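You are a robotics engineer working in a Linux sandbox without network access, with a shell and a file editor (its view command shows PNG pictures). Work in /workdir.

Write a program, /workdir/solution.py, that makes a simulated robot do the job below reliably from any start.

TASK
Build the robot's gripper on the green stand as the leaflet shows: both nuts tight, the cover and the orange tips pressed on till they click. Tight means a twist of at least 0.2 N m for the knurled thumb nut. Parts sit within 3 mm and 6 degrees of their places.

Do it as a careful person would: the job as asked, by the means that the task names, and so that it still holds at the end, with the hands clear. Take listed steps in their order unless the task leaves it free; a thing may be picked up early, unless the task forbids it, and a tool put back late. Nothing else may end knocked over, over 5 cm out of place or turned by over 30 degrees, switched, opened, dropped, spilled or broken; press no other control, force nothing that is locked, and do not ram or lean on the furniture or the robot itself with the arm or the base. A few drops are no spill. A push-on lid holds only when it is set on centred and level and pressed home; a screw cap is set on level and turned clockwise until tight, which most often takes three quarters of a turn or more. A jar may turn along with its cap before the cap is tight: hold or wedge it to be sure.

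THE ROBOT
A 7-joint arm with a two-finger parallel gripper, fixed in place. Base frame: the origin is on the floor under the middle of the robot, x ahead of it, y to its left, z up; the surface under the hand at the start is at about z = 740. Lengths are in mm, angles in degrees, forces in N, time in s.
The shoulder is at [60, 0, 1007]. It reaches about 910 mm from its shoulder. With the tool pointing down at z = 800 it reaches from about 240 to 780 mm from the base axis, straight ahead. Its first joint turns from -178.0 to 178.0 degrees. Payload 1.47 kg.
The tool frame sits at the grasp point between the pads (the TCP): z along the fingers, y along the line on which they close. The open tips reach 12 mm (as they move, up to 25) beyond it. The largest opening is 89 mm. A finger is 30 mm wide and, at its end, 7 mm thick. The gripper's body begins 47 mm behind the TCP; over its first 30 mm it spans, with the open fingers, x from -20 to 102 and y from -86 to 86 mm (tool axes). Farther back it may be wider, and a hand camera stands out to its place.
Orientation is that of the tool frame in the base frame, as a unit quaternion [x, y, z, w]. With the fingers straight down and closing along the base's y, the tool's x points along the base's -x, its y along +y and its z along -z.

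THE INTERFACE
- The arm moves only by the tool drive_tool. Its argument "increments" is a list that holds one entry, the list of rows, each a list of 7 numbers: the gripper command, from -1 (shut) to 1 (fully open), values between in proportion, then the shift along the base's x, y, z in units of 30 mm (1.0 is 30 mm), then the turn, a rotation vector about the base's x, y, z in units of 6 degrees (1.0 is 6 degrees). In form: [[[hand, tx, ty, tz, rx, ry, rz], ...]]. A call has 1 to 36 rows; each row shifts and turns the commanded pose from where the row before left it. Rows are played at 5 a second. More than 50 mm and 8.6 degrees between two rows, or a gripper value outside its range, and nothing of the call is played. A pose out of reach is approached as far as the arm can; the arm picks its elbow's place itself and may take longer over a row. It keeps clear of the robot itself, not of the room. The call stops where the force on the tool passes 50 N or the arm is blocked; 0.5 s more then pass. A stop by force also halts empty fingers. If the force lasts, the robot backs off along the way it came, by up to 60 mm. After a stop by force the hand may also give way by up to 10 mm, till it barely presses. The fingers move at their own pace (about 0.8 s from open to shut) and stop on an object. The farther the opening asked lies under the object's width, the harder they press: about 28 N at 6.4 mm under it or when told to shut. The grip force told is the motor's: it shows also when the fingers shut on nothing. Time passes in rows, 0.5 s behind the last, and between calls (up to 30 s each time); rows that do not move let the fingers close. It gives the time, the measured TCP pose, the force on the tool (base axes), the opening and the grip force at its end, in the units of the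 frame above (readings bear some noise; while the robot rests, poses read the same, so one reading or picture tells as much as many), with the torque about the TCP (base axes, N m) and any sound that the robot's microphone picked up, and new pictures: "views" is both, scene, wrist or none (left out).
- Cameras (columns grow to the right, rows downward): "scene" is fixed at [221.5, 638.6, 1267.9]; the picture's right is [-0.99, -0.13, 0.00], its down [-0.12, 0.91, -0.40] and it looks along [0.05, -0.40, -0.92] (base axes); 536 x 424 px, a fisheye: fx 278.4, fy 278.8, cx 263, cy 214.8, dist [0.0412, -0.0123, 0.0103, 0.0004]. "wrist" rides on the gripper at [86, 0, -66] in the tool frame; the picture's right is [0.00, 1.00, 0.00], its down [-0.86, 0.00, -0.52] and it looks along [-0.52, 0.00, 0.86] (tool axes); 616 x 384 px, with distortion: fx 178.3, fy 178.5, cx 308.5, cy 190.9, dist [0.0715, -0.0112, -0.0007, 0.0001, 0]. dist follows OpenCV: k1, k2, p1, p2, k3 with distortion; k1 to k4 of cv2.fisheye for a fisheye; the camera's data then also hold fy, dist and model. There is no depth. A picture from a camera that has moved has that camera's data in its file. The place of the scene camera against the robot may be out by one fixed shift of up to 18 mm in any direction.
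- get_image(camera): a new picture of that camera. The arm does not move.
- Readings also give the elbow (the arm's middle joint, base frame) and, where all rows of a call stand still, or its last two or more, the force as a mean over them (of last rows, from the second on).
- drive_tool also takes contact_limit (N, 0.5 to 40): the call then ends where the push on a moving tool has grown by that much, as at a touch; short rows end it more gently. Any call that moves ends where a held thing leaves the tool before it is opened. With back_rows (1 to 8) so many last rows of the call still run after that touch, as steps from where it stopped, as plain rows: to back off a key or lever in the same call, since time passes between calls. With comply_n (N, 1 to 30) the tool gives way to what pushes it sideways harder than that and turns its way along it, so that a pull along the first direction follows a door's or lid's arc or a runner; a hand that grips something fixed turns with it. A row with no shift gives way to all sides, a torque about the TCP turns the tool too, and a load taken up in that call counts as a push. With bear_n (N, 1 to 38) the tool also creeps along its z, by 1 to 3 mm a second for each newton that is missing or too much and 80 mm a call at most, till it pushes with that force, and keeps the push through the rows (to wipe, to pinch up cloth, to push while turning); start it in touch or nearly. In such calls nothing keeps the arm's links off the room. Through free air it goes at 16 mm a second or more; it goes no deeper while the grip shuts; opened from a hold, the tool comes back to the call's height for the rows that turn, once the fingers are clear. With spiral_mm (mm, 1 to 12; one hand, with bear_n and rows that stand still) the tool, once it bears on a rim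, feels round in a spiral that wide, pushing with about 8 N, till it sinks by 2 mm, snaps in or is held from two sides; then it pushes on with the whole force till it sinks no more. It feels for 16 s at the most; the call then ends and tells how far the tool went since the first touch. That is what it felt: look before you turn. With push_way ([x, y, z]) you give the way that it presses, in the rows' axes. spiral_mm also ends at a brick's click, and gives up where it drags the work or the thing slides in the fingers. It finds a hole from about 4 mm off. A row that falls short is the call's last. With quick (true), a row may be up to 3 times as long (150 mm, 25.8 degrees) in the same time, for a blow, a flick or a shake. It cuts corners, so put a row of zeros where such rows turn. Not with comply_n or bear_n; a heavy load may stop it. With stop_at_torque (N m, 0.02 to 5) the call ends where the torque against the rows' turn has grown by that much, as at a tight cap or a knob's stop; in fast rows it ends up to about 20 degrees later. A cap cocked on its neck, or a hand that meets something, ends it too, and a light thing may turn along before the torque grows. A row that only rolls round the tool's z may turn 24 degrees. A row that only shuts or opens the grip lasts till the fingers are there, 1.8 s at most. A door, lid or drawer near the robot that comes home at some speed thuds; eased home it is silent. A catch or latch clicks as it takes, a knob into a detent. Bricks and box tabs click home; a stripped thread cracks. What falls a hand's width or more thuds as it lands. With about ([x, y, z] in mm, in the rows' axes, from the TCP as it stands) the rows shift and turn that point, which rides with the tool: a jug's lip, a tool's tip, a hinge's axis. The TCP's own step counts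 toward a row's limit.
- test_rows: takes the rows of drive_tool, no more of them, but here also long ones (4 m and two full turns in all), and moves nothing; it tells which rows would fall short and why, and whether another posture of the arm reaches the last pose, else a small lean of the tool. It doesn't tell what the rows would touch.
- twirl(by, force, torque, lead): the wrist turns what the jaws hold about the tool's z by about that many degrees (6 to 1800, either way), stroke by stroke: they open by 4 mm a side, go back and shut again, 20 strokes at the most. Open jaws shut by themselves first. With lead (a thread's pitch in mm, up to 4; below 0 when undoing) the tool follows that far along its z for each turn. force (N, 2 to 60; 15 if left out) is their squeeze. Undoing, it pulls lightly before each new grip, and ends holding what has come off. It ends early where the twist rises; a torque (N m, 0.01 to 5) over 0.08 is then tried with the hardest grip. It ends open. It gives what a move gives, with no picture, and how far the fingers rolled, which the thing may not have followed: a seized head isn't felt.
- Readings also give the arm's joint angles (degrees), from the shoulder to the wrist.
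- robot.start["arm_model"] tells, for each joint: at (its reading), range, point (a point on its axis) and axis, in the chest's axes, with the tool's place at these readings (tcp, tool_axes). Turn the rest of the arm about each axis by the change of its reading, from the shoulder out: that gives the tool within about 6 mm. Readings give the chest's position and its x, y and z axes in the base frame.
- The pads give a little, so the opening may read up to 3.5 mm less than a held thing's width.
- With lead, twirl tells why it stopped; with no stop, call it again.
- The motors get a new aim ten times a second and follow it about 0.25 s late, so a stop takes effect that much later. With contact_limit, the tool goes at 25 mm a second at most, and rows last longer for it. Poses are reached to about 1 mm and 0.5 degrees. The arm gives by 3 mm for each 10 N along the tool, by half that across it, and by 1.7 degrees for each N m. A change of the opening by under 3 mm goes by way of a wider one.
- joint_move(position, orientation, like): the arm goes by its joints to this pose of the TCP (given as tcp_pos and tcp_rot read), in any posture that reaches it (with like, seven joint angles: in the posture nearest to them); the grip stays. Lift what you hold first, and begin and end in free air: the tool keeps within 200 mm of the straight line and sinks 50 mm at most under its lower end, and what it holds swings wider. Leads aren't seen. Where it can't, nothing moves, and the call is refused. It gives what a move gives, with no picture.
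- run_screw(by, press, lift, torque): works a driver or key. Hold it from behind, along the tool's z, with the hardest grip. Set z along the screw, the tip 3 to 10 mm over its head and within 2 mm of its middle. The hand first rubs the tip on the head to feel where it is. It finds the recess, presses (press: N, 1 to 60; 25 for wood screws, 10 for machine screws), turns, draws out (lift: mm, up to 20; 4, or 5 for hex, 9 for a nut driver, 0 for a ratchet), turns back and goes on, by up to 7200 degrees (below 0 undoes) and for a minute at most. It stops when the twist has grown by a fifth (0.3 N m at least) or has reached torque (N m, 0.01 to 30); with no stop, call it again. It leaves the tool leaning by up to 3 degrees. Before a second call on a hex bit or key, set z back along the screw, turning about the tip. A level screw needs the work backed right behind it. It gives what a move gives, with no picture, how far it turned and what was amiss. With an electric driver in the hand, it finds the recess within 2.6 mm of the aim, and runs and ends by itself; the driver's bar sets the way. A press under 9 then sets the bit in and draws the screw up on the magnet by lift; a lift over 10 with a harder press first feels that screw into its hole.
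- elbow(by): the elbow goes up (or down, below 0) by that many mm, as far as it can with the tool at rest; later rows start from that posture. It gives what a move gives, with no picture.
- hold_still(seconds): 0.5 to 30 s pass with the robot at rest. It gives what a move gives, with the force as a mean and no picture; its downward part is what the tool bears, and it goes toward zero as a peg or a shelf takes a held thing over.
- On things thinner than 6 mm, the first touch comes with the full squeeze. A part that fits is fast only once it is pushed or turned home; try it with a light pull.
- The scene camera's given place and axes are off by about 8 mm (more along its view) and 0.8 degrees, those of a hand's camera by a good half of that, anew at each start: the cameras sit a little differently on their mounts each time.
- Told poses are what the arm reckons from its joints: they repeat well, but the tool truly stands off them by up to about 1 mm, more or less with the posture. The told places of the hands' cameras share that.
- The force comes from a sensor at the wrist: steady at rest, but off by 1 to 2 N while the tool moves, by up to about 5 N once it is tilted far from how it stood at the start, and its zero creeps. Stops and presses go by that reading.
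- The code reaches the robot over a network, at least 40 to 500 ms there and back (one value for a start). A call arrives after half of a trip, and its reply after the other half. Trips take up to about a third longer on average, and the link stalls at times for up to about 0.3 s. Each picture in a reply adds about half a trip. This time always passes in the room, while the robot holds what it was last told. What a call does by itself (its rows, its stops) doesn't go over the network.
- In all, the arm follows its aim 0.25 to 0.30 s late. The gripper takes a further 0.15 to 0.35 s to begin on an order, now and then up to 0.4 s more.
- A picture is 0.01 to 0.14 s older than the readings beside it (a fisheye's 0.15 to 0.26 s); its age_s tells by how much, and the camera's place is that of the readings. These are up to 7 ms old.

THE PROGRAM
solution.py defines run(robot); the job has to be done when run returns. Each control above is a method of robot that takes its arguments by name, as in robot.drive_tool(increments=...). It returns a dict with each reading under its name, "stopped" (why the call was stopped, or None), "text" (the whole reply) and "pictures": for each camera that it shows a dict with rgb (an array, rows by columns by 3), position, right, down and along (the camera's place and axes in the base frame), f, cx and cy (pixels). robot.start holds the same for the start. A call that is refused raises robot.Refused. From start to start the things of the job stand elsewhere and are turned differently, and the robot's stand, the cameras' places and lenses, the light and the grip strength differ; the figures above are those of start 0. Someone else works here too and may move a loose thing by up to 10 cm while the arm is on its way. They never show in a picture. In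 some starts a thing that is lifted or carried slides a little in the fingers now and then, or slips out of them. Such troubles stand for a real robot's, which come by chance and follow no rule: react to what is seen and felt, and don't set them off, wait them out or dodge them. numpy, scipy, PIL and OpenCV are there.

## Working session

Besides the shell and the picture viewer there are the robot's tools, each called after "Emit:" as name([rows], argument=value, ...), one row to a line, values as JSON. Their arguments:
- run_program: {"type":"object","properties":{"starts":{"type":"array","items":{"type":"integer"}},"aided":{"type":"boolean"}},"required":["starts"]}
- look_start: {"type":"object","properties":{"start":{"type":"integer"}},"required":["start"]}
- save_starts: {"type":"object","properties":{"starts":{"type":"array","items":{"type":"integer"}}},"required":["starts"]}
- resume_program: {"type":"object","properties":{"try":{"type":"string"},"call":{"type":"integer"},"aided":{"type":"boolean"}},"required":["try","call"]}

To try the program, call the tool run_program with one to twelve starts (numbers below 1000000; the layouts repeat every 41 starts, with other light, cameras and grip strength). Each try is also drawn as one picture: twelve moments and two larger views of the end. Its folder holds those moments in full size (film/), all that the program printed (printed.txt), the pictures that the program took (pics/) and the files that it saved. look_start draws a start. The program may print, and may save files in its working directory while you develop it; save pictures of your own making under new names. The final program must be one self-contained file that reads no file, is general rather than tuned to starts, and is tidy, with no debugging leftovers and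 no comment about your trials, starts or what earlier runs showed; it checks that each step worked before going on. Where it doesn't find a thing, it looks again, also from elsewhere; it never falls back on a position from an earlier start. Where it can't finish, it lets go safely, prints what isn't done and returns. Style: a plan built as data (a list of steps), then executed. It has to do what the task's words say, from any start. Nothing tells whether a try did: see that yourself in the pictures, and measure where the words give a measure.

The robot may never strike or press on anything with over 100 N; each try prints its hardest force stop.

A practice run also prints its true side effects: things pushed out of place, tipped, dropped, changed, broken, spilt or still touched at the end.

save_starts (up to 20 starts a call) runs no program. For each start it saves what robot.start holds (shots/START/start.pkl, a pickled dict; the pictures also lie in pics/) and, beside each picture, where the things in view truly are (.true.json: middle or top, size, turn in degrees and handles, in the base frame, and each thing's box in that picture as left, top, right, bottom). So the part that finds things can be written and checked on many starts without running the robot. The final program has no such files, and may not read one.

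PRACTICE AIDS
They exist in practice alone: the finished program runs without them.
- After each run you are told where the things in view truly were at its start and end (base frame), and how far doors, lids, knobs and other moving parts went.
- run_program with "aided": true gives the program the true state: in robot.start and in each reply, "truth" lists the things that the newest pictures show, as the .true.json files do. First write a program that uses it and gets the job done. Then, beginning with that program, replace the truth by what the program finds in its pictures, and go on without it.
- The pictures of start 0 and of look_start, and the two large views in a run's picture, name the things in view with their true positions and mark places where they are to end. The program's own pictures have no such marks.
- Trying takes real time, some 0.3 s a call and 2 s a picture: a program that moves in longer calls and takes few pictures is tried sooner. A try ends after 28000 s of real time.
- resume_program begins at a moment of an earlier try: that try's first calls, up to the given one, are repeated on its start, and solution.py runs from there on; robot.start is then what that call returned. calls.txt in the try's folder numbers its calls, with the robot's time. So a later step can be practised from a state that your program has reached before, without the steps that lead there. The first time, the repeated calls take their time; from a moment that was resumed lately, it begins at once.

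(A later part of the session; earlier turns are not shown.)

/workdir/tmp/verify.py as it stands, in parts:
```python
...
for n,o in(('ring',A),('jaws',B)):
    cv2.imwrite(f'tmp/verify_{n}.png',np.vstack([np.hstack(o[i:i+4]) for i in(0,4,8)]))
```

```bash
cd /workdir; grep -n "#" solution.py | grep -v "# -----" | cut -c1-170
```

```text
108:        self.samples = np.zeros((0, 9))     # point, tangent, and the wall's normal for a round wall's outline
657:        self.origin = self.tool     # where the last move began
829:    tops: tuple                 # heights of the faces that show its colour from above
830:    symmetry: int               # it looks the same after this many degrees; 0 if it is round
832:    reversible: bool = False    # it looks the same upside down
833:    mirror: bool = False        # its sides are so shiny that they hardly show
834:    lift: float = 0.0           # how high above the bench it is laid out
871:    jaw: str = None         # the jaw with which it slides along the housing
951:FAINT, SURE, CLEAR = 0.2, 0.3, 0.42     # grades for the share of a thing's edges that pictures confirm
958:    length: float = 0.0     # of the edges in view, in pixels
975:    step: Step = None       # the step in which it has been fitted
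1036:        self.doubted = []       # parts that turned out not to be there, or not to lie that way
1037:        self.former = []        # parts that are being looked for, in their last known poses
1038:        self.backdrop = []      # the first pictures, with all known things blanked out
1206:            # A wide scan may be drawn away by stronger edges nearby, so an upright part gets a narrow one too.
1327:COMING = ((14, 0), (8, 1.5), (28, 2))       # how much wider than a part the hand opens, and what that costs
1338:    square: bool            # it is firm and exact enough for fitting the part
1355:    direct: bool = False    # the part goes straight to its place, not to a spot where it is gripped anew
1404:        self.shunned = []       # tool poses that have not worked
1405:        self.worn = Counter()   # how often a part has been put down again from a grip of each width
1406:        self.upturned = None    # the kind of a flat part that is known to lie on its wrong face
1419:        underneath = (poses[:, 2, 2] > 0.7) & (np.abs(tools[:, 2, 1]) > 0.55)       # a finger would topple the part
1583:TOUCH = 4.0         # N: a push of this much ends a gentle move
1584:ABOVE_PARTS = 72    # mm over the bench: the empty hand passes over every loose part
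1585:STAND_OFF = 14      # mm over its goal at which a load is looked at and brought into line
1586:NEAR = 4.5          # mm: a part that a picture shows this close to its place is in it
1587:WORK_AREA = 520     # mm round the stand, within which parts are looked for
1588:PITCH = 1.25        # mm, of the thumb nuts' thread
1590:# A search, round by round: the camera's distance from the spot (None for the whole bench) and its height,
1591:# the radius that is searched, and the grade that ends it.
1608:        self.load = None            # the part in the hand
1609:        self.held = None            # its pose in the tool frame
1610:        self.width = 0              # its width between the pads
1611:        self.rolled = 0             # degrees by which the present nut has been turned down its stud
1612:        self.checks_due = 0         # how many more times the jaws may be looked at and slid
1613:        self.clicked = set()        # steps whose parts have been heard to click
1614:        self.missing = []           # kinds of parts that have to be looked for, each with its last known place
1925:        # Circling with a part that has already entered would lever its jaw against the cover.
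```

Emit:
run_program(starts=[122,163,204,205,206,207,208,209,210,211,212,213], aided=false)

```text
start 122: the program ran to its end; ended at 1082 s after 478 calls; force stops 0; side effects: none; picture: runs/029_start122/film.png
truly, at the start (base frame, mm): brass centring ring middle [56.0, 737.0, 754.0], turned -33.0 degrees; steel dowel pin middle [145.0, 669.0, 762.0], turned 62.0 degrees; steel dowel pin middle [187.0, 647.0, 762.0], turned 62.0 degrees; black gripper housing middle [6.0, 582.0, 764.0], turned -36.0 degrees; brass pinion middle [144.0, 559.0, 747.0], turned 139.0 degrees; toothed steel jaw middle [278.0, 409.0, 762.0], turned 127.0 degrees; aluminium gripper finger middle [520.0, 435.0, 771.0], turned -2.0 degrees; toothed steel jaw middle [468.0, 184.0, 762.0], turned 47.0 degrees; aluminium gripper finger middle [471.0, 464.0, 771.0], turned -154.0 degrees; blue gripper cover middle [484.0, 312.0, 756.0], turned -40.0 degrees; knurled thumb nut middle [253.0, 619.0, 758.0], turned -165.0 degrees; orange grip tip middle [211.0, 382.0, 751.0], turned 114.0 degrees; knurled thumb nut middle [226.0, 706.0, 758.0], turned 160.0 degrees; orange grip tip middle [345.0, 347.0, 751.0], turned 126.0 degrees; dowel block middle [166.0, 658.0, 748.0], turned -28.0 degrees
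truly, at the end (base frame, mm): black gripper housing middle [333.0, 501.0, 793.0], turned -45.0 degrees; aluminium gripper finger middle [358.0, 476.0, 852.0], turned 135.0 degrees; aluminium gripper finger middle [307.0, 528.0, 852.0], turned -45.0 degrees; blue gripper cover middle [333.0, 501.0, 814.0], turned 135.0 degrees; knurled thumb nut middle [272.0, 561.0, 798.0], turned -108.0 degrees; orange grip tip middle [311.0, 523.0, 880.0], turned 135.0 degrees; knurled thumb nut middle [393.0, 440.0, 798.0], turned -149.0 degrees; orange grip tip middle [354.0, 480.0, 880.0], turned 135.0 degrees; dowel block middle [166.0, 658.0, 748.0], turned -28.0 degrees; cover rest middle [484.0, 312.0, 746.0], turned -40.0 degrees; gripper leaflet middle [505.0, 673.0, 873.0], turned -45.0 degrees
The dowel pin is in its place.
The dowel pin is in its place.
The centring ring is in its place.
The housing is in its place.
The thumb nut is in its place and tight.
The thumb nut is in its place and tight.
The pinion is in its place.
The jaw is in its place.
The jaw is in its place.
The cover is in its place and has clicked.
The finger is in its place.
The finger is in its place.
The orange tip is in its place and has clicked.
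The orange tip is in its place and has clicked.
The gripper is built.

start 163: the program ran to its end; ended at 1078 s after 487 calls; force stops 0; side effects: none; picture: runs/029_start163/film.png
truly, at the start (base frame, mm): brass centring ring middle [56.0, 737.0, 754.0], turned -33.0 degrees; black gripper housing middle [6.0, 582.0, 764.0], turned -36.0 degrees; brass pinion middle [144.0, 559.0, 747.0], turned 139.0 degrees; toothed steel jaw middle [278.0, 409.0, 762.0], turned 127.0 degrees; aluminium gripper finger middle [520.0, 435.0, 771.0], turned -2.0 degrees; toothed steel jaw middle [468.0, 185.0, 762.0], turned 47.0 degrees; aluminium gripper finger middle [471.0, 465.0, 771.0], turned -154.0 degrees; blue gripper cover middle [484.0, 312.0, 756.0], turned -40.0 degrees; knurled thumb nut middle [252.0, 619.0, 758.0], turned -165.0 degrees; orange grip tip middle [211.0, 382.0, 751.0], turned 114.0 degrees; knurled thumb nut middle [226.0, 706.0, 758.0], turned 160.0 degrees; orange grip tip middle [345.0, 347.0, 751.0], turned 126.0 degrees; cover rest middle [484.0, 312.0, 746.0], turned -40.0 degrees; bare collet chuck middle [629.0, 161.0, 789.0], turned -52.0 degrees; gripper leaflet middle [505.0, 673.0, 873.0], turned -45.0 degrees
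truly, at the end (base frame, mm): black gripper housing middle [332.0, 501.0, 793.0], turned -45.0 degrees; aluminium gripper finger middle [358.0, 476.0, 852.0], turned 135.0 degrees; aluminium gripper finger middle [307.0, 527.0, 852.0], turned -45.0 degrees; blue gripper cover middle [332.0, 501.0, 814.0], turned 135.0 degrees; knurled thumb nut middle [392.0, 441.0, 798.0], turned -80.0 degrees; orange grip tip middle [311.0, 523.0, 880.0], turned 135.0 degrees; knurled thumb nut middle [272.0, 561.0, 798.0], turned -141.0 degrees; orange grip tip middle [353.0, 480.0, 880.0], turned 135.0 degrees; dowel block middle [166.0, 658.0, 748.0], turned -28.0 degrees; cover rest middle [484.0, 312.0, 746.0], turned -40.0 degrees; gripper leaflet middle [505.0, 673.0, 873.0], turned -45.0 degrees
The dowel pin is in its place.
The dowel pin is in its place.
The centring ring is in its place.
The housing is in its place.
Setback: the thumb nut is not where it was.
The thumb nut is in its place and tight.
The thumb nut is in its place and tight.
The pinion is in its place.
The jaw is in its place.
The jaw is in its place.
The cover is in its place and has clicked.
The finger is in its place.
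The finger is in its place.
The orange tip is in its place and has clicked.
The orange tip is in its place and has clicked.
The gripper is built.

start 204: the program ran to its end; ended at 1627 s after 699 calls; force stops 0; side effects: none; picture: runs/029_start204/film.png
truly, at the start (base frame, mm): brass centring ring middle [56.0, 737.0, 754.0], turned -33.0 degrees; steel dowel pin middle [145.0, 669.0, 762.0], turned 62.0 degrees; steel dowel pin middle [187.0, 647.0, 762.0], turned 62.0 degrees; black gripper housing middle [6.0, 582.0, 764.0], turned -36.0 degrees; brass pinion middle [144.0, 559.0, 747.0], turned 139.0 degrees; toothed steel jaw middle [278.0, 409.0, 762.0], turned 127.0 degrees; aluminium gripper finger middle [520.0, 435.0, 771.0], turned -2.0 degrees; toothed steel jaw middle [468.0, 184.0, 762.0], turned 47.0 degrees; aluminium gripper finger middle [471.0, 464.0, 771.0], turned -154.0 degrees; blue gripper cover middle [484.0, 312.0, 756.0], turned -40.0 degrees; knurled thumb nut middle [253.0, 619.0, 758.0], turned -165.0 degrees; orange grip tip middle [211.0, 382.0, 751.0], turned 114.0 degrees; knurled thumb nut middle [226.0, 706.0, 758.0], turned 160.0 degrees; orange grip tip middle [345.0, 347.0, 751.0], turned 126.0 degrees; dowel block middle [166.0, 658.0, 748.0], turned -28.0 degrees
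truly, at the end (base frame, mm): black gripper housing middle [333.0, 501.0, 793.0], turned -45.0 degrees; aluminium gripper finger middle [307.0, 527.0, 852.0], turned -45.0 degrees; aluminium gripper finger middle [358.0, 475.0, 852.0], turned 135.0 degrees; blue gripper cover middle [333.0, 501.0, 814.0], turned 135.0 degrees; knurled thumb nut middle [272.0, 561.0, 798.0], turned -111.0 degrees; orange grip tip middle [312.0, 523.0, 880.0], turned 135.0 degrees; knurled thumb nut middle [393.0, 440.0, 798.0], turned -131.0 degrees; orange grip tip middle [354.0, 480.0, 880.0], turned 135.0 degrees; dowel block middle [166.0, 658.0, 748.0], turned -28.0 degrees; cover rest middle [484.0, 312.0, 746.0], turned -40.0 degrees; gripper leaflet middle [505.0, 673.0, 873.0], turned -45.0 degrees
The dowel pin is in its place.
The dowel pin is in its place.
Setback: the centring ring slipped out of the fingers.
Setback: the centring ring slipped out of the fingers.
Setback: the centring ring slipped out of the fingers.
The centring ring is in its place.
The housing is in its place.
The thumb nut is in its place and tight.
The thumb nut is in its place and tight.
Setback: the pinion slipped out of the fingers.
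Setback: the fingers met something on the way to the pinion.
The pinion is in its place.
The jaw is in its place.
The jaw is in its place.
The cover is in its place and has clicked.
Setback: the finger has slid in the fingers.
The finger is in its place.
The finger is in its place.
The orange tip is in its place and has clicked.
The orange tip is in its place and has clicked.
The gripper is built.

start 205: the program ran to its end; ended at 1008 s after 467 calls; force stops 0; side effects: none; picture: runs/029_start205/film.png
truly, at the start (base frame, mm): brass centring ring middle [105.0, 670.0, 754.0], turned -58.0 degrees; steel dowel pin middle [151.0, 604.0, 762.0], turned 39.0 degrees; steel dowel pin middle [181.0, 567.0, 762.0], turned 39.0 degrees; black gripper housing middle [36.0, 488.0, 764.0], turned -36.0 degrees; brass pinion middle [294.0, 195.0, 747.0], turned -171.0 degrees; toothed steel jaw middle [223.0, 432.0, 762.0], turned 134.0 degrees; aluminium gripper finger middle [373.0, 147.0, 771.0], turned 57.0 degrees; toothed steel jaw middle [250.0, 280.0, 762.0], turned -87.0 degrees; aluminium gripper finger middle [585.0, 300.0, 771.0], turned 70.0 degrees; blue gripper cover middle [515.0, 235.0, 756.0], turned -51.0 degrees; knurled thumb nut middle [141.0, 503.0, 758.0], turned -176.0 degrees; orange grip tip middle [390.0, 269.0, 751.0], turned -23.0 degrees; knurled thumb nut middle [453.0, 423.0, 758.0], turned -22.0 degrees; orange grip tip middle [460.0, 23.0, 751.0], turned 159.0 degrees; dowel block middle [166.0, 585.0, 748.0], turned -51.0 degrees
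truly, at the end (base frame, mm): black gripper housing middle [333.0, 430.0, 793.0], turned -45.0 degrees; aluminium gripper finger middle [307.0, 457.0, 852.0], turned -45.0 degrees; aluminium gripper finger middle [358.0, 406.0, 852.0], turned 135.0 degrees; blue gripper cover middle [333.0, 430.0, 814.0], turned 135.0 degrees; knurled thumb nut middle [272.0, 490.0, 798.0], turned -122.0 degrees; orange grip tip middle [312.0, 452.0, 881.0], turned 135.0 degrees; knurled thumb nut middle [393.0, 370.0, 798.0], turned 61.0 degrees; orange grip tip middle [354.0, 410.0, 880.0], turned -45.0 degrees; dowel block middle [166.0, 585.0, 748.0], turned -51.0 degrees; gripper leaflet middle [498.0, 588.0, 873.0], turned -43.0 degrees; cover rest middle [515.0, 235.0, 746.0], turned -51.0 degrees
The dowel pin is in its place.
The dowel pin is in its place.
The centring ring is in its place.
The housing is in its place.
The thumb nut is in its place and tight.
The thumb nut is in its place and tight.
The pinion is in its place.
The jaw is in its place.
The jaw is in its place.
The cover is in its place and has clicked.
The finger is in its place.
The finger is in its place.
The orange tip is in its place and has clicked.
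The orange tip is in its place and has clicked.
The gripper is built.

start 206: the program ran to its end; ended at 1074 s after 459 calls; force stops 0; side effects: none; picture: runs/029_start206/film.png
truly, at the start (base frame, mm): brass centring ring middle [1.0, 561.0, 754.0], turned -55.0 degrees; steel dowel pin middle [118.0, 669.0, 762.0], turned 63.0 degrees; steel dowel pin middle [161.0, 647.0, 762.0], turned 63.0 degrees; black gripper housing middle [166.0, 480.0, 764.0], turned -127.0 degrees; brass pinion middle [391.0, 460.0, 747.0], turned 164.0 degrees; toothed steel jaw middle [255.0, 637.0, 762.0], turned 32.0 degrees; aluminium gripper finger middle [519.0, 372.0, 771.0], turned -97.0 degrees; toothed steel jaw middle [397.0, 186.0, 762.0], turned -143.0 degrees; aluminium gripper finger middle [435.0, 94.0, 771.0], turned 95.0 degrees; blue gripper cover middle [510.0, 210.0, 756.0], turned -48.0 degrees; knurled thumb nut middle [245.0, 746.0, 758.0], turned -18.0 degrees; orange grip tip middle [358.0, 538.0, 751.0], turned 85.0 degrees; knurled thumb nut middle [84.0, 623.0, 758.0], turned 115.0 degrees; orange grip tip middle [440.0, 422.0, 751.0], turned -169.0 degrees; dowel block middle [140.0, 658.0, 748.0], turned -27.0 degrees
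truly, at the end (base frame, mm): black gripper housing middle [332.0, 430.0, 793.0], turned -45.0 degrees; aluminium gripper finger middle [307.0, 457.0, 852.0], turned -45.0 degrees; aluminium gripper finger middle [358.0, 405.0, 852.0], turned 135.0 degrees; blue gripper cover middle [332.0, 430.0, 814.0], turned 135.0 degrees; knurled thumb nut middle [393.0, 370.0, 798.0], turned 35.0 degrees; orange grip tip middle [311.0, 453.0, 880.0], turned 135.0 degrees; knurled thumb nut middle [272.0, 490.0, 798.0], turned 153.0 degrees; orange grip tip middle [353.0, 409.0, 880.0], turned -45.0 degrees; cover rest middle [510.0, 210.0, 746.0], turned -48.0 degrees; gripper leaflet middle [505.0, 602.0, 873.0], turned -45.0 degrees; dowel block middle [140.0, 658.0, 748.0], turned -27.0 degrees
The dowel pin is in its place.
The dowel pin is in its place.
The centring ring is in its place.
The housing is in its place.
The thumb nut is in its place and tight.
The thumb nut is in its place and tight.
The pinion is in its place.
The jaw is in its place.
The jaw is in its place.
The cover is in its place and has clicked.
The finger is in its place.
The finger is in its place.
The orange tip is in its place and has clicked.
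The orange tip is in its place and has clicked.
The gripper is built.

start 207: the program ran to its end; ended at 1036 s after 419 calls; force stops 0; side effects: none; picture: runs/029_start207/film.png
truly, at the start (base frame, mm): brass centring ring middle [671.0, 438.0, 754.0], turned -29.0 degrees; steel dowel pin middle [537.0, 413.0, 762.0], turned -5.0 degrees; steel dowel pin middle [533.0, 365.0, 762.0], turned -5.0 degrees; black gripper housing middle [413.0, 443.0, 764.0], turned -125.0 degrees; brass pinion middle [539.0, 256.0, 747.0], turned -127.0 degrees; toothed steel jaw middle [659.0, 339.0, 762.0], turned 69.0 degrees; aluminium gripper finger middle [664.0, 135.0, 771.0], turned 3.0 degrees; toothed steel jaw middle [640.0, -42.0, 762.0], turned -127.0 degrees; aluminium gripper finger middle [658.0, -286.0, 771.0], turned 178.0 degrees; blue gripper cover middle [542.0, -101.0, 756.0], turned -78.0 degrees; knurled thumb nut middle [459.0, 248.0, 758.0], turned -130.0 degrees; orange grip tip middle [456.0, -63.0, 751.0], turned 149.0 degrees; knurled thumb nut middle [403.0, 312.0, 758.0], turned 111.0 degrees; orange grip tip middle [722.0, -149.0, 751.0], turned 76.0 degrees; dowel block middle [535.0, 389.0, 748.0], turned -95.0 degrees
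truly, at the end (base frame, mm): black gripper housing middle [589.0, 119.0, 793.0], turned -90.0 degrees; aluminium gripper finger middle [590.0, 156.0, 852.0], turned -90.0 degrees; aluminium gripper finger middle [589.0, 84.0, 852.0], turned 89.0 degrees; blue gripper cover middle [589.0, 119.0, 814.0], turned 90.0 degrees; knurled thumb nut middle [589.0, 204.0, 798.0], turned -78.0 degrees; orange grip tip middle [590.0, 150.0, 880.0], turned -90.0 degrees; knurled thumb nut middle [589.0, 34.0, 798.0], turned 151.0 degrees; orange grip tip middle [589.0, 90.0, 880.0], turned -90.0 degrees; cover rest middle [542.0, -101.0, 746.0], turned -78.0 degrees; dowel block middle [535.0, 389.0, 748.0], turned -95.0 degrees; gripper leaflet middle [833.0, 119.0, 873.0], turned -90.0 degrees
The dowel pin is in its place.
The dowel pin is in its place.
The centring ring is in its place.
The housing is in its place.
The thumb nut is in its place and tight.
The thumb nut is in its place and tight.
The pinion is in its place.
The jaw is in its place.
The jaw is in its place.
The cover is in its place and has clicked.
The finger is in its place.
The finger is in its place.
The orange tip is in its place and has clicked.
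The orange tip is in its place and has clicked.
The gripper is built.

start 208: the program ran to its end; ended at 1067 s after 466 calls; force stops 0; side effects: none; picture: runs/029_start208/film.png
truly, at the start (base frame, mm): brass centring ring middle [461.0, -89.0, 754.0], turned 86.0 degrees; steel dowel pin middle [612.0, -234.0, 762.0], turned -57.0 degrees; steel dowel pin middle [572.0, -261.0, 762.0], turned -57.0 degrees; black gripper housing middle [507.0, -151.0, 764.0], turned -128.0 degrees; brass pinion middle [567.0, -337.0, 747.0], turned 145.0 degrees; toothed steel jaw middle [273.0, -402.0, 762.0], turned 61.0 degrees; aluminium gripper finger middle [374.0, -663.0, 771.0], turned 125.0 degrees; toothed steel jaw middle [146.0, -495.0, 762.0], turned -65.0 degrees; aluminium gripper finger middle [20.0, -577.0, 771.0], turned 3.0 degrees; blue gripper cover middle [302.0, -545.0, 756.0], turned -149.0 degrees; knurled thumb nut middle [418.0, -294.0, 758.0], turned 52.0 degrees; orange grip tip middle [191.0, -448.0, 751.0], turned -168.0 degrees; knurled thumb nut middle [822.0, -238.0, 758.0], turned 59.0 degrees; orange grip tip middle [530.0, -427.0, 751.0], turned 87.0 degrees; cover rest middle [302.0, -545.0, 746.0], turned -149.0 degrees; gripper leaflet middle [620.0, -547.0, 873.0], turned -137.0 degrees
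truly, at the end (base frame, mm): black gripper housing middle [430.0, -404.0, 793.0], turned 45.0 degrees; aluminium gripper finger middle [456.0, -378.0, 852.0], turned -135.0 degrees; aluminium gripper finger middle [405.0, -429.0, 852.0], turned 45.0 degrees; blue gripper cover middle [430.0, -404.0, 814.0], turned -135.0 degrees; knurled thumb nut middle [490.0, -343.0, 798.0], turned 136.0 degrees; orange grip tip middle [409.0, -425.0, 880.0], turned 45.0 degrees; knurled thumb nut middle [370.0, -463.0, 798.0], turned 57.0 degrees; orange grip tip middle [452.0, -383.0, 881.0], turned 45.0 degrees; cover rest middle [302.0, -545.0, 746.0], turned -149.0 degrees; dowel block middle [592.0, -248.0, 748.0], turned -147.0 degrees; gripper leaflet middle [620.0, -547.0, 873.0], turned -137.0 degrees
The dowel pin is in its place.
The dowel pin is in its place.
The centring ring is in its place.
The housing is in its place.
The thumb nut is in its place and tight.
The thumb nut is in its place and tight.
The pinion is in its place.
The jaw is in its place.
The jaw is in its place.
The cover is in its place and has clicked.
The finger is in its place.
The finger is in its place.
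The orange tip is in its place and has clicked.
The orange tip is in its place and has clicked.
The gripper is built.

start 209: the program ran to its end; ended at 1278 s after 570 calls; force stops 0; side effects: none; picture: runs/029_start209/film.png
truly, at the start (base frame, mm): brass centring ring middle [322.0, 473.0, 754.0], turned 35.0 degrees; black gripper housing middle [70.0, 603.0, 764.0], turned 149.0 degrees; brass pinion middle [455.0, 364.0, 747.0], turned 92.0 degrees; toothed steel jaw middle [246.0, 512.0, 762.0], turned -91.0 degrees; aluminium gripper finger middle [212.0, 441.0, 771.0], turned -133.0 degrees; toothed steel jaw middle [423.0, 294.0, 762.0], turned 102.0 degrees; aluminium gripper finger middle [407.0, 213.0, 771.0], turned 74.0 degrees; blue gripper cover middle [579.0, 354.0, 756.0], turned -47.0 degrees; knurled thumb nut middle [218.0, 768.0, 758.0], turned -121.0 degrees; orange grip tip middle [521.0, 258.0, 751.0], turned 66.0 degrees; knurled thumb nut middle [403.0, 612.0, 758.0], turned -104.0 degrees; orange grip tip middle [692.0, 353.0, 751.0], turned 137.0 degrees; bare collet chuck middle [665.0, 196.0, 789.0], turned -52.0 degrees; cover rest middle [579.0, 354.0, 746.0], turned -47.0 degrees; green marker ring middle [608.0, 83.0, 747.0], turned 45.0 degrees; bare collet chuck middle [735.0, 126.0, 789.0], turned -41.0 degrees
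truly, at the end (base frame, mm): black gripper housing middle [368.0, 536.0, 793.0], turned 135.0 degrees; aluminium gripper finger middle [343.0, 562.0, 852.0], turned -45.0 degrees; aluminium gripper finger middle [393.0, 512.0, 852.0], turned 135.0 degrees; blue gripper cover middle [368.0, 536.0, 814.0], turned 134.0 degrees; knurled thumb nut middle [428.0, 476.0, 798.0], turned -142.0 degrees; orange grip tip middle [347.0, 558.0, 881.0], turned 135.0 degrees; knurled thumb nut middle [308.0, 596.0, 798.0], turned -36.0 degrees; orange grip tip middle [389.0, 516.0, 880.0], turned 135.0 degrees; dowel block middle [311.0, 706.0, 748.0], turned -20.0 degrees; gripper leaflet middle [503.0, 741.0, 873.0], turned -44.0 degrees; cover rest middle [579.0, 354.0, 746.0], turned -47.0 degrees
The dowel pin is in its place.
The dowel pin is in its place.
The centring ring is in its place.
The housing is in its place.
The thumb nut is in its place and tight.
Setback: the thumb nut has shifted.
Setback: the thumb nut is not where it was.
The thumb nut is in its place and tight.
The pinion is in its place.
The jaw is in its place.
The jaw is in its place.
The cover is in its place and has clicked.
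The finger is in its place.
The finger is in its place.
The orange tip is in its place and has clicked.
The orange tip is in its place and has clicked.
The gripper is built.

start 210: the program ran to its end; ended at 1234 s after 493 calls; force stops 0; side effects: none; picture: runs/029_start210/film.png
truly, at the start (base frame, mm): brass centring ring middle [286.0, 537.0, 754.0], turned 109.0 degrees; steel dowel pin middle [151.0, 557.0, 762.0], turned 26.0 degrees; steel dowel pin middle [172.0, 514.0, 762.0], turned 26.0 degrees; black gripper housing middle [100.0, 422.0, 764.0], turned -23.0 degrees; brass pinion middle [475.0, 284.0, 747.0], turned 109.0 degrees; toothed steel jaw middle [238.0, 297.0, 762.0], turned -70.0 degrees; aluminium gripper finger middle [426.0, 219.0, 771.0], turned 54.0 degrees; toothed steel jaw middle [360.0, 274.0, 762.0], turned 100.0 degrees; aluminium gripper finger middle [651.0, 203.0, 771.0], turned -42.0 degrees; blue gripper cover middle [527.0, 207.0, 756.0], turned -45.0 degrees; knurled thumb nut middle [241.0, 422.0, 758.0], turned -6.0 degrees; orange grip tip middle [518.0, 344.0, 751.0], turned 97.0 degrees; knurled thumb nut middle [205.0, 710.0, 758.0], turned -77.0 degrees; orange grip tip middle [461.0, 58.0, 751.0], turned 108.0 degrees; gripper leaflet middle [572.0, 511.0, 873.0], turned -48.0 degrees; cover rest middle [527.0, 207.0, 746.0], turned -45.0 degrees
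truly, at the end (base frame, mm): black gripper housing middle [368.0, 395.0, 793.0], turned -45.0 degrees; aluminium gripper finger middle [342.0, 421.0, 852.0], turned -45.0 degrees; aluminium gripper finger middle [393.0, 370.0, 852.0], turned 134.0 degrees; blue gripper cover middle [368.0, 395.0, 814.0], turned 135.0 degrees; knurled thumb nut middle [308.0, 455.0, 798.0], turned 65.0 degrees; orange grip tip middle [346.0, 417.0, 880.0], turned 135.0 degrees; knurled thumb nut middle [428.0, 334.0, 798.0], turned -141.0 degrees; orange grip tip middle [389.0, 374.0, 880.0], turned -44.0 degrees; dowel block middle [162.0, 535.0, 748.0], turned -64.0 degrees; cover rest middle [527.0, 207.0, 746.0], turned -45.0 degrees; gripper leaflet middle [572.0, 511.0, 873.0], turned -48.0 degrees
The dowel pin is in its place.
The dowel pin is in its place.
The centring ring is in its place.
The housing is in its place.
The thumb nut is in its place and tight.
The thumb nut is in its place and tight.
The pinion is in its place.
The jaw is in its place.
The jaw is in its place.
The cover is in its place and has clicked.
The finger is in its place.
The finger is in its place.
The orange tip is in its place and has clicked.
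The orange tip is in its place and has clicked.
The gripper is built.

start 211: the program ran to its end; ended at 1249 s after 486 calls; force stops 0; side effects: none; picture: runs/029_start211/film.png
truly, at the start (base frame, mm): brass centring ring middle [277.0, 589.0, 754.0], turned 81.0 degrees; steel dowel pin middle [204.0, 649.0, 762.0], turned 29.0 degrees; black gripper housing middle [104.0, 491.0, 764.0], turned -72.0 degrees; brass pinion middle [329.0, 393.0, 747.0], turned 86.0 degrees; toothed steel jaw middle [526.0, 439.0, 762.0], turned -47.0 degrees; aluminium gripper finger middle [601.0, 384.0, 771.0], turned 109.0 degrees; toothed steel jaw middle [283.0, 330.0, 762.0], turned 154.0 degrees; aluminium gripper finger middle [464.0, 102.0, 771.0], turned 123.0 degrees; blue gripper cover middle [481.0, 233.0, 756.0], turned -75.0 degrees; knurled thumb nut middle [321.0, 756.0, 758.0], turned -28.0 degrees; orange grip tip middle [629.0, 285.0, 751.0], turned 79.0 degrees; knurled thumb nut middle [378.0, 779.0, 758.0], turned -71.0 degrees; orange grip tip middle [586.0, 314.0, 751.0], turned 36.0 degrees; cover rest middle [481.0, 233.0, 746.0], turned -75.0 degrees; bare collet chuck middle [700.0, 90.0, 789.0], turned -52.0 degrees; gripper leaflet middle [576.0, 602.0, 873.0], turned -45.0 degrees
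truly, at the end (base frame, mm): black gripper housing middle [403.0, 430.0, 793.0], turned -45.0 degrees; aluminium gripper finger middle [378.0, 456.0, 852.0], turned -45.0 degrees; aluminium gripper finger middle [429.0, 405.0, 852.0], turned 135.0 degrees; blue gripper cover middle [403.0, 430.0, 814.0], turned -45.0 degrees; knurled thumb nut middle [343.0, 490.0, 798.0], turned 61.0 degrees; orange grip tip middle [424.0, 409.0, 880.0], turned 135.0 degrees; knurled thumb nut middle [463.0, 370.0, 798.0], turned -139.0 degrees; orange grip tip middle [382.0, 451.0, 881.0], turned 134.0 degrees; cover rest middle [481.0, 233.0, 746.0], turned -75.0 degrees; gripper leaflet middle [576.0, 602.0, 873.0], turned -45.0 degrees; dowel block middle [192.0, 669.0, 748.0], turned -61.0 degrees
The dowel pin is in its place.
The dowel pin is in its place.
The centring ring is in its place.
The housing is in its place.
The thumb nut is in its place and tight.
The thumb nut is in its place and tight.
The pinion is in its place.
The jaw is in its place.
Setback: the jaw is not where it was.
The jaw is in its place.
The cover is in its place and has clicked.
The finger is in its place.
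The finger is in its place.
The orange tip is in its place and has clicked.
The orange tip is in its place and has clicked.
The gripper is built.

start 212: the program ran to its end; ended at 951 s after 427 calls; force stops 0; side effects: none; picture: runs/029_start212/film.png
truly, at the start (base frame, mm): brass centring ring middle [141.0, 390.0, 754.0], turned 74.0 degrees; steel dowel pin middle [118.0, 645.0, 762.0], turned 27.0 degrees; steel dowel pin middle [140.0, 602.0, 762.0], turned 27.0 degrees; black gripper housing middle [73.0, 529.0, 764.0], turned -60.0 degrees; brass pinion middle [290.0, 589.0, 747.0], turned -19.0 degrees; toothed steel jaw middle [250.0, 415.0, 762.0], turned -58.0 degrees; aluminium gripper finger middle [623.0, 278.0, 771.0], turned -62.0 degrees; toothed steel jaw middle [316.0, 269.0, 762.0], turned -68.0 degrees; aluminium gripper finger middle [458.0, 151.0, 771.0], turned -171.0 degrees; blue gripper cover middle [541.0, 356.0, 756.0], turned -42.0 degrees; knurled thumb nut middle [227.0, 582.0, 758.0], turned 46.0 degrees; orange grip tip middle [518.0, 203.0, 751.0], turned -34.0 degrees; knurled thumb nut middle [227.0, 677.0, 758.0], turned -42.0 degrees; orange grip tip middle [530.0, 144.0, 751.0], turned -172.0 degrees
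truly, at the end (base frame, mm): black gripper housing middle [368.0, 466.0, 793.0], turned -45.0 degrees; aluminium gripper finger middle [343.0, 491.0, 852.0], turned -45.0 degrees; aluminium gripper finger middle [393.0, 441.0, 852.0], turned 135.0 degrees; blue gripper cover middle [368.0, 466.0, 814.0], turned 135.0 degrees; knurled thumb nut middle [308.0, 525.0, 798.0], turned 102.0 degrees; orange grip tip middle [347.0, 487.0, 880.0], turned 135.0 degrees; knurled thumb nut middle [428.0, 405.0, 798.0], turned 18.0 degrees; orange grip tip middle [389.0, 445.0, 880.0], turned -45.0 degrees; cover rest middle [541.0, 356.0, 746.0], turned -42.0 degrees; gripper leaflet middle [526.0, 614.0, 873.0], turned -44.0 degrees; dowel block middle [129.0, 624.0, 748.0], turned -63.0 degrees
The dowel pin is in its place.
The dowel pin is in its place.
The centring ring is in its place.
The housing is in its place.
The thumb nut is in its place and tight.
The thumb nut is in its place and tight.
The pinion is in its place.
The jaw is in its place.
The jaw is in its place.
The cover is in its place and has clicked.
The finger is in its place.
The finger is in its place.
The orange tip is in its place and has clicked.
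The orange tip is in its place and has clicked.
The gripper is built.

start 213: the program ran to its end; ended at 2008 s after 812 calls; force stops 0; side effects: none; picture: runs/029_start213/film.png
truly, at the start (base frame, mm): brass centring ring middle [704.0, 201.0, 754.0], turned -120.0 degrees; steel dowel pin middle [604.0, 351.0, 762.0], turned -1.0 degrees; steel dowel pin middle [604.0, 303.0, 762.0], turned -1.0 degrees; black gripper housing middle [468.0, 326.0, 764.0], turned -101.0 degrees; brass pinion middle [600.0, 208.0, 747.0], turned -134.0 degrees; toothed steel jaw middle [552.0, 4.0, 762.0], turned 163.0 degrees; aluminium gripper finger middle [697.0, -143.0, 771.0], turned -171.0 degrees; toothed steel jaw middle [448.0, -300.0, 762.0], turned -55.0 degrees; aluminium gripper finger middle [443.0, 94.0, 771.0], turned -122.0 degrees; blue gripper cover middle [487.0, -105.0, 756.0], turned -112.0 degrees; knurled thumb nut middle [542.0, 188.0, 758.0], turned -84.0 degrees; orange grip tip middle [581.0, -68.0, 751.0], turned -105.0 degrees; knurled thumb nut middle [706.0, 391.0, 758.0], turned 57.0 degrees; orange grip tip middle [480.0, -215.0, 751.0], turned 3.0 degrees; cover rest middle [487.0, -105.0, 746.0], turned -112.0 degrees; dowel block middle [604.0, 327.0, 748.0], turned -91.0 degrees
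truly, at the end (base frame, mm): black gripper housing middle [639.0, 69.0, 793.0], turned -90.0 degrees; aluminium gripper finger middle [640.0, 33.0, 852.0], turned 90.0 degrees; aluminium gripper finger middle [640.0, 105.0, 852.0], turned -90.0 degrees; blue gripper cover middle [639.0, 69.0, 814.0], turned -90.0 degrees; knurled thumb nut middle [639.0, 154.0, 798.0], turned -12.0 degrees; orange grip tip middle [640.0, 99.0, 880.0], turned 90.0 degrees; knurled thumb nut middle [639.0, -16.0, 798.0], turned 137.0 degrees; orange grip tip middle [640.0, 39.0, 880.0], turned 90.0 degrees; cover rest middle [487.0, -105.0, 746.0], turned -112.0 degrees; dowel block middle [604.0, 327.0, 748.0], turned -91.0 degrees; gripper leaflet middle [883.0, 181.0, 873.0], turned -89.0 degrees
The dowel pin is in its place.
The dowel pin is in its place.
Setback: the centring ring slipped out of the fingers.
The centring ring is in its place.
Setback: the housing has slid in the fingers.
The housing is in its place.
The thumb nut is in its place and tight.
Setback: the thumb nut slipped out of the fingers.
The thumb nut is in its place and tight.
The pinion is in its place.
The jaw is in its place.
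The jaw is in its place.
Setback: the cover slipped out of the fingers.
Setback: the cover is not between the fingers as it should be.
Setback: the cover is not between the fingers as it should be.
Setback: the cover lay where the hand could not grip it.
The cover is in its place and has clicked.
The finger is in its place.
The finger is in its place.
The orange tip is in its place and has clicked.
The orange tip is in its place and has clicked.
The gripper is built.
```

```bash
cd /workdir; python - <<'E'
import re
s=open('tmp/verify.py').read()
new='''D={
122:((333,501),-45,[(358,476),(307,528)],(333,501),[(272,561),(393,440)],[(311,523),(354,480)],(6,582),(484,312)),
163:((332,501),-45,[(358,476),(307,527)],(332,501),[(392,441),(272,561)],[(311,523),(353,480)],(6,582),(484,312)),
204:((333,501),-45,[(307,527),(358,475)],(333,501),[(272,561),(393,440)],[(312,523),(354,480)],(6,582),(484,312)),
205:((333,430),-45,[(307,457),(358,406)],(333,430),[(272,490),(393,370)],[(312,452),(354,410)],(36,488),(515,235)),
206:((332,430),-45,[(307,457),(358,405)],(332,430),[(393,370),(272,490)],[(311,453),(353,409)],(166,480),(510,210)),
207:((589,119),-90,[(590,156),(589,84)],(589,119),[(589,204),(589,34)],[(590,150),(589,90)],(413,443),(542,-101)),
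208:((430,-404),45,[(456,-378),(405,-429)],(430,-404),[(490,-343),(370,-463)],[(409,-425),(452,-383)],(507,-151),(302,-545)),
209:((368,536),135,[(343,562),(393,512)],(368,536),[(428,476),(308,596)],[(347,558),(389,516)],(70,603),(579,354)),
210:((368,395),-45,[(342,421),(393,370)],(368,395),[(308,455),(428,334)],[(346,417),(389,374)],(100,422),(527,207)),
211:((403,430),-45,[(378,456),(429,405)],(403,430),[(343,490),(463,370)],[(424,409),(382,451)],(104,491),(481,233)),
212:((368,466),-45,[(343,491),(393,441)],(368,466),[(308,525),(428,405)],[(347,487),(389,445)],(73,529),(541,356)),
213:((639,69),-90,[(640,33),(640,105)],(639,69),[(639,154),(639,-16)],[(640,99),(640,39)],(468,326),(487,-105))}
A='''
s=s[:s.index('D={')]+new+s[s.index('\nA=')+3:]
s=s.replace('028_','029_').replace('verify_{n}','verify2_{n}')
open('tmp/verify2.py','w').write(s)
E
python tmp/verify2.py; cmp solution.py runs/029_start213/solution.py && cmp solution.py runs/028_start40/solution.py && echo "same file"; echo "drops:"; grep -c "slipped out" runs/02[89]_*/printed.txt | grep -v ":0"; cat runs/02[89]_*/printed.txt | grep Setback | sed 's/the [a-z ]* \(slipped\|has slid\|is not\|has shifted\|lay\)/X \1/' | sort | uniq -c
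```

```text
122 off (mm): housing 0.7 cover 0.7 fingers 2.0 tips 1.3
163 off (mm): housing 0.0 cover 0.0 fingers 0.7 tips 0.8
204 off (mm): housing 0.7 cover 0.7 fingers 1.0 tips 1.5
205 off (mm): housing 0.5 cover 0.5 fingers 1.5 tips 1.2
206 off (mm): housing 0.5 cover 0.5 fingers 1.5 tips 1.8
207 off (mm): housing 0.0 cover 0.0 fingers 1.4 tips 1.4
208 off (mm): housing 1.0 cover 1.0 fingers 0.7 tips 1.4
209 off (mm): housing 0.0 cover 0.0 fingers 1.5 tips 1.2
210 off (mm): housing 0.5 cover 0.5 fingers 1.2 tips 1.5
211 off (mm): housing 0.0 cover 0.0 fingers 0.7 tips 0.3
212 off (mm): housing 1.0 cover 1.0 fingers 1.5 tips 1.2
213 off (mm): housing 0.0 cover 0.0 fingers 1.0 tips 1.0
same file
drops:
runs/028_start194/printed.txt:2
runs/028_start195/printed.txt:2
runs/028_start198/printed.txt:1
runs/028_start202/printed.txt:2
runs/028_start40/printed.txt:2
runs/029_start204/printed.txt:4
runs/029_start213/printed.txt:3
      1 Setback: X has shifted.
      5 Setback: X has slid in the fingers.
      5 Setback: X is not between the fingers as it should be.
      4 Setback: X is not where it was.
      2 Setback: X lay where the hand could not grip it.
     16 Setback: X slipped out of the fingers.
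      2 Setback: the fingers met something on the way to the centring ring.
      1 Setback: the fingers met something on the way to the pinion.
```

View /workdir/tmp/verify2_ring.png

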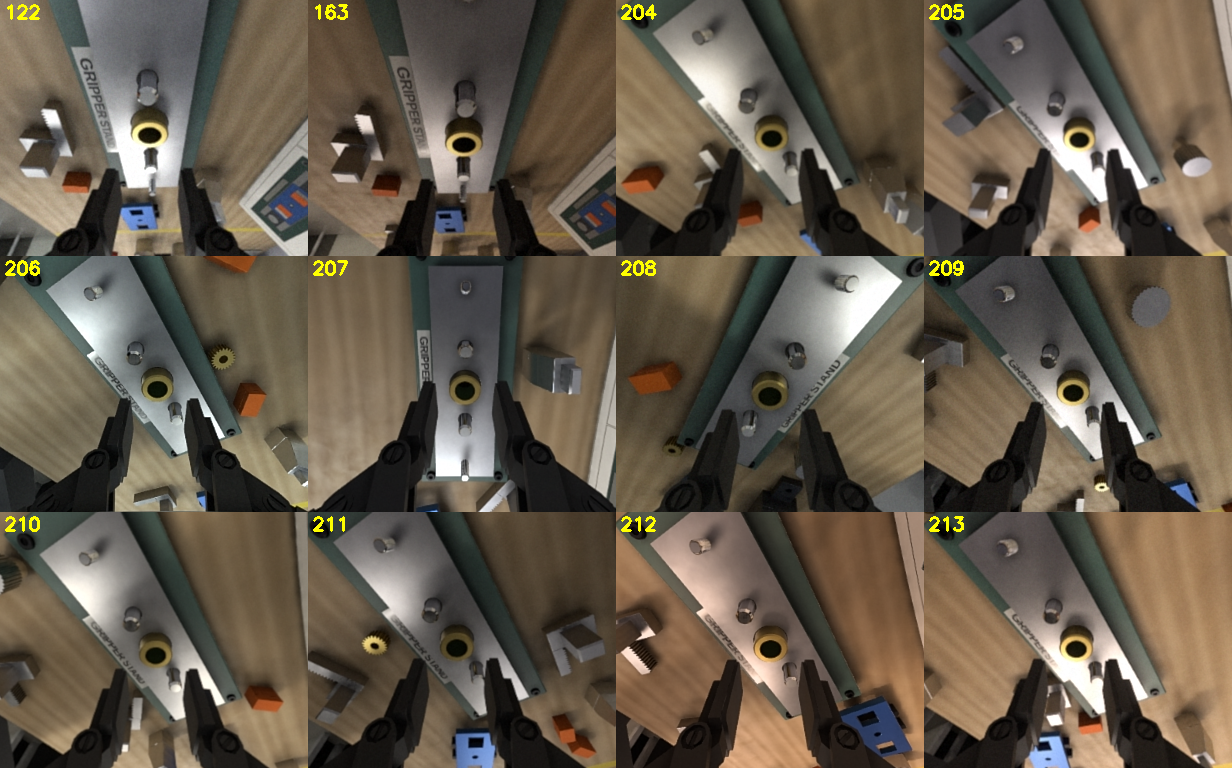

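View /workdir/tmp/verify2_jaws.png

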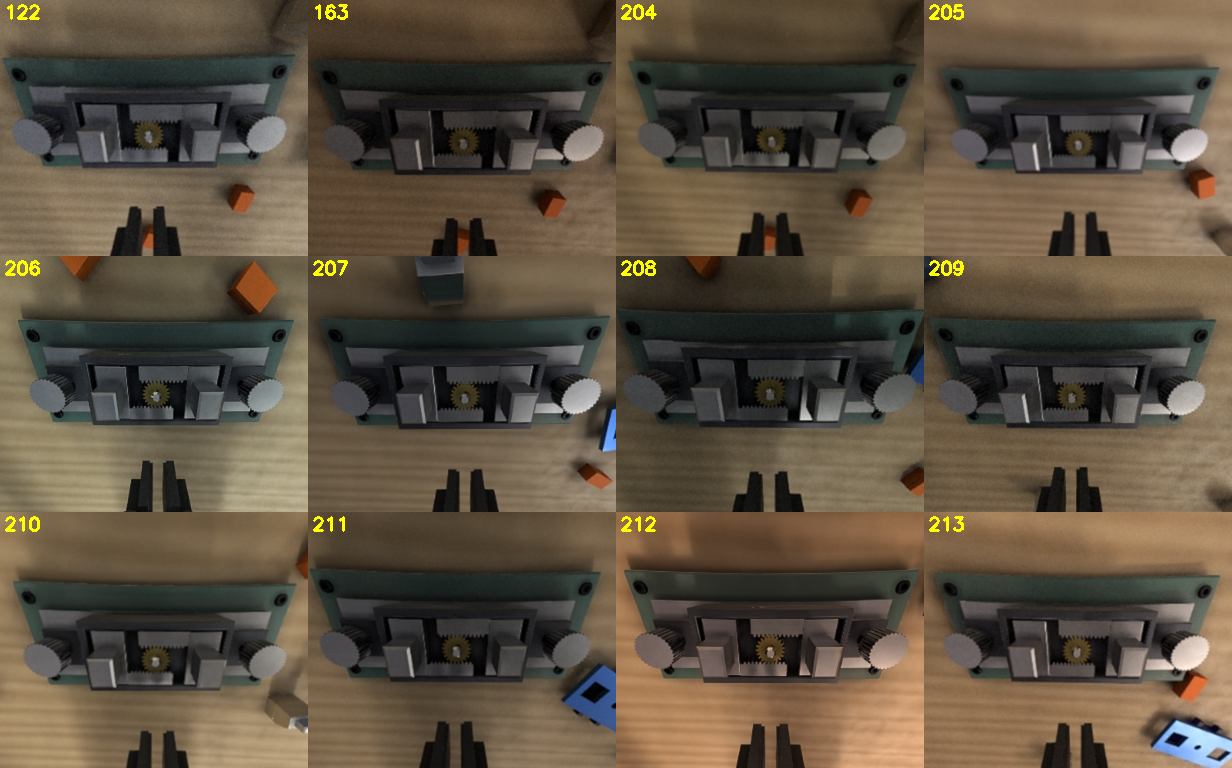

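View /workdir/runs/029_start213/film.png

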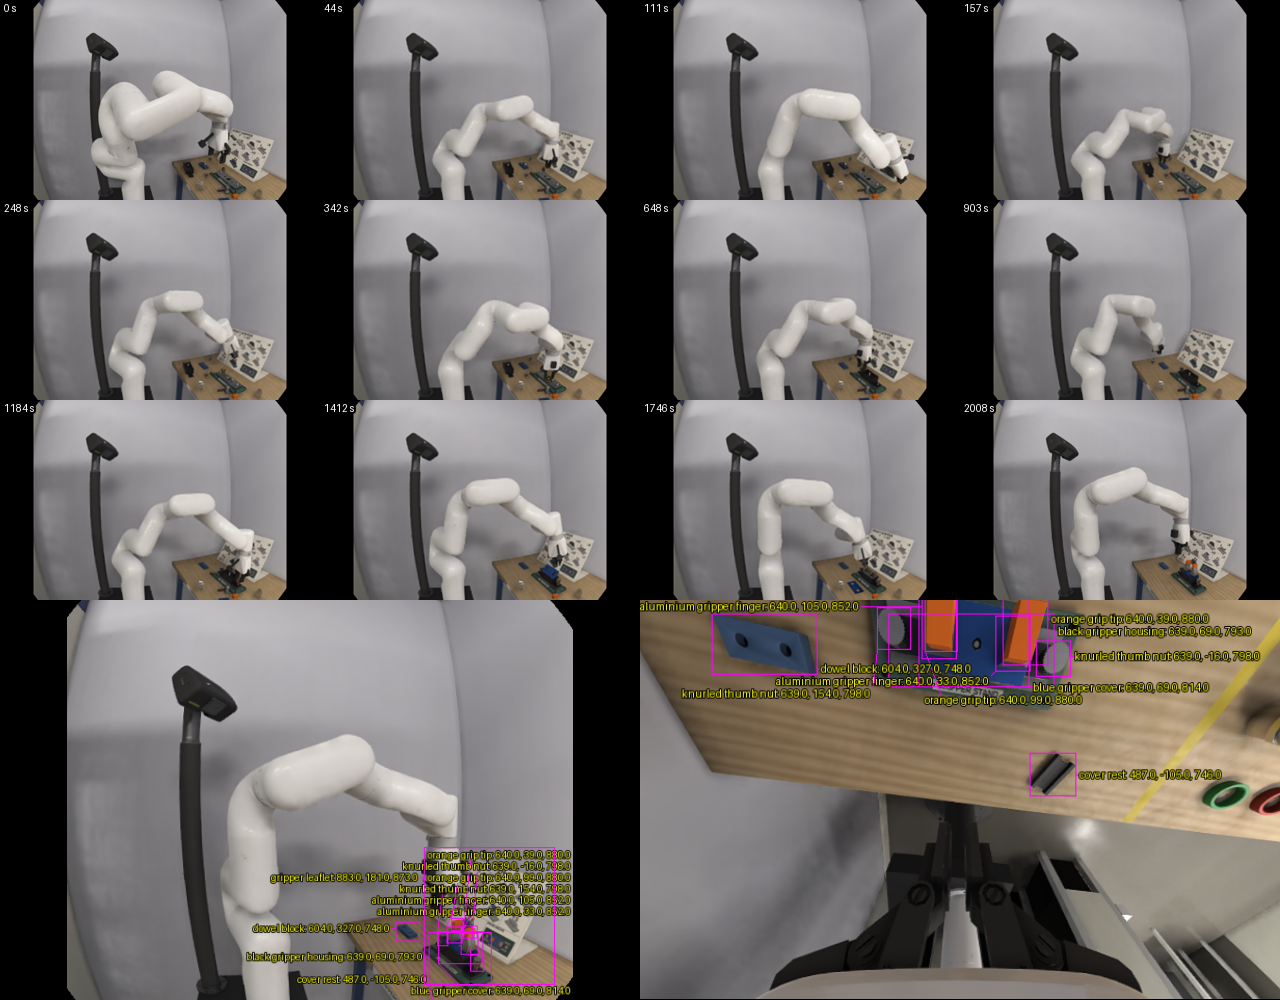

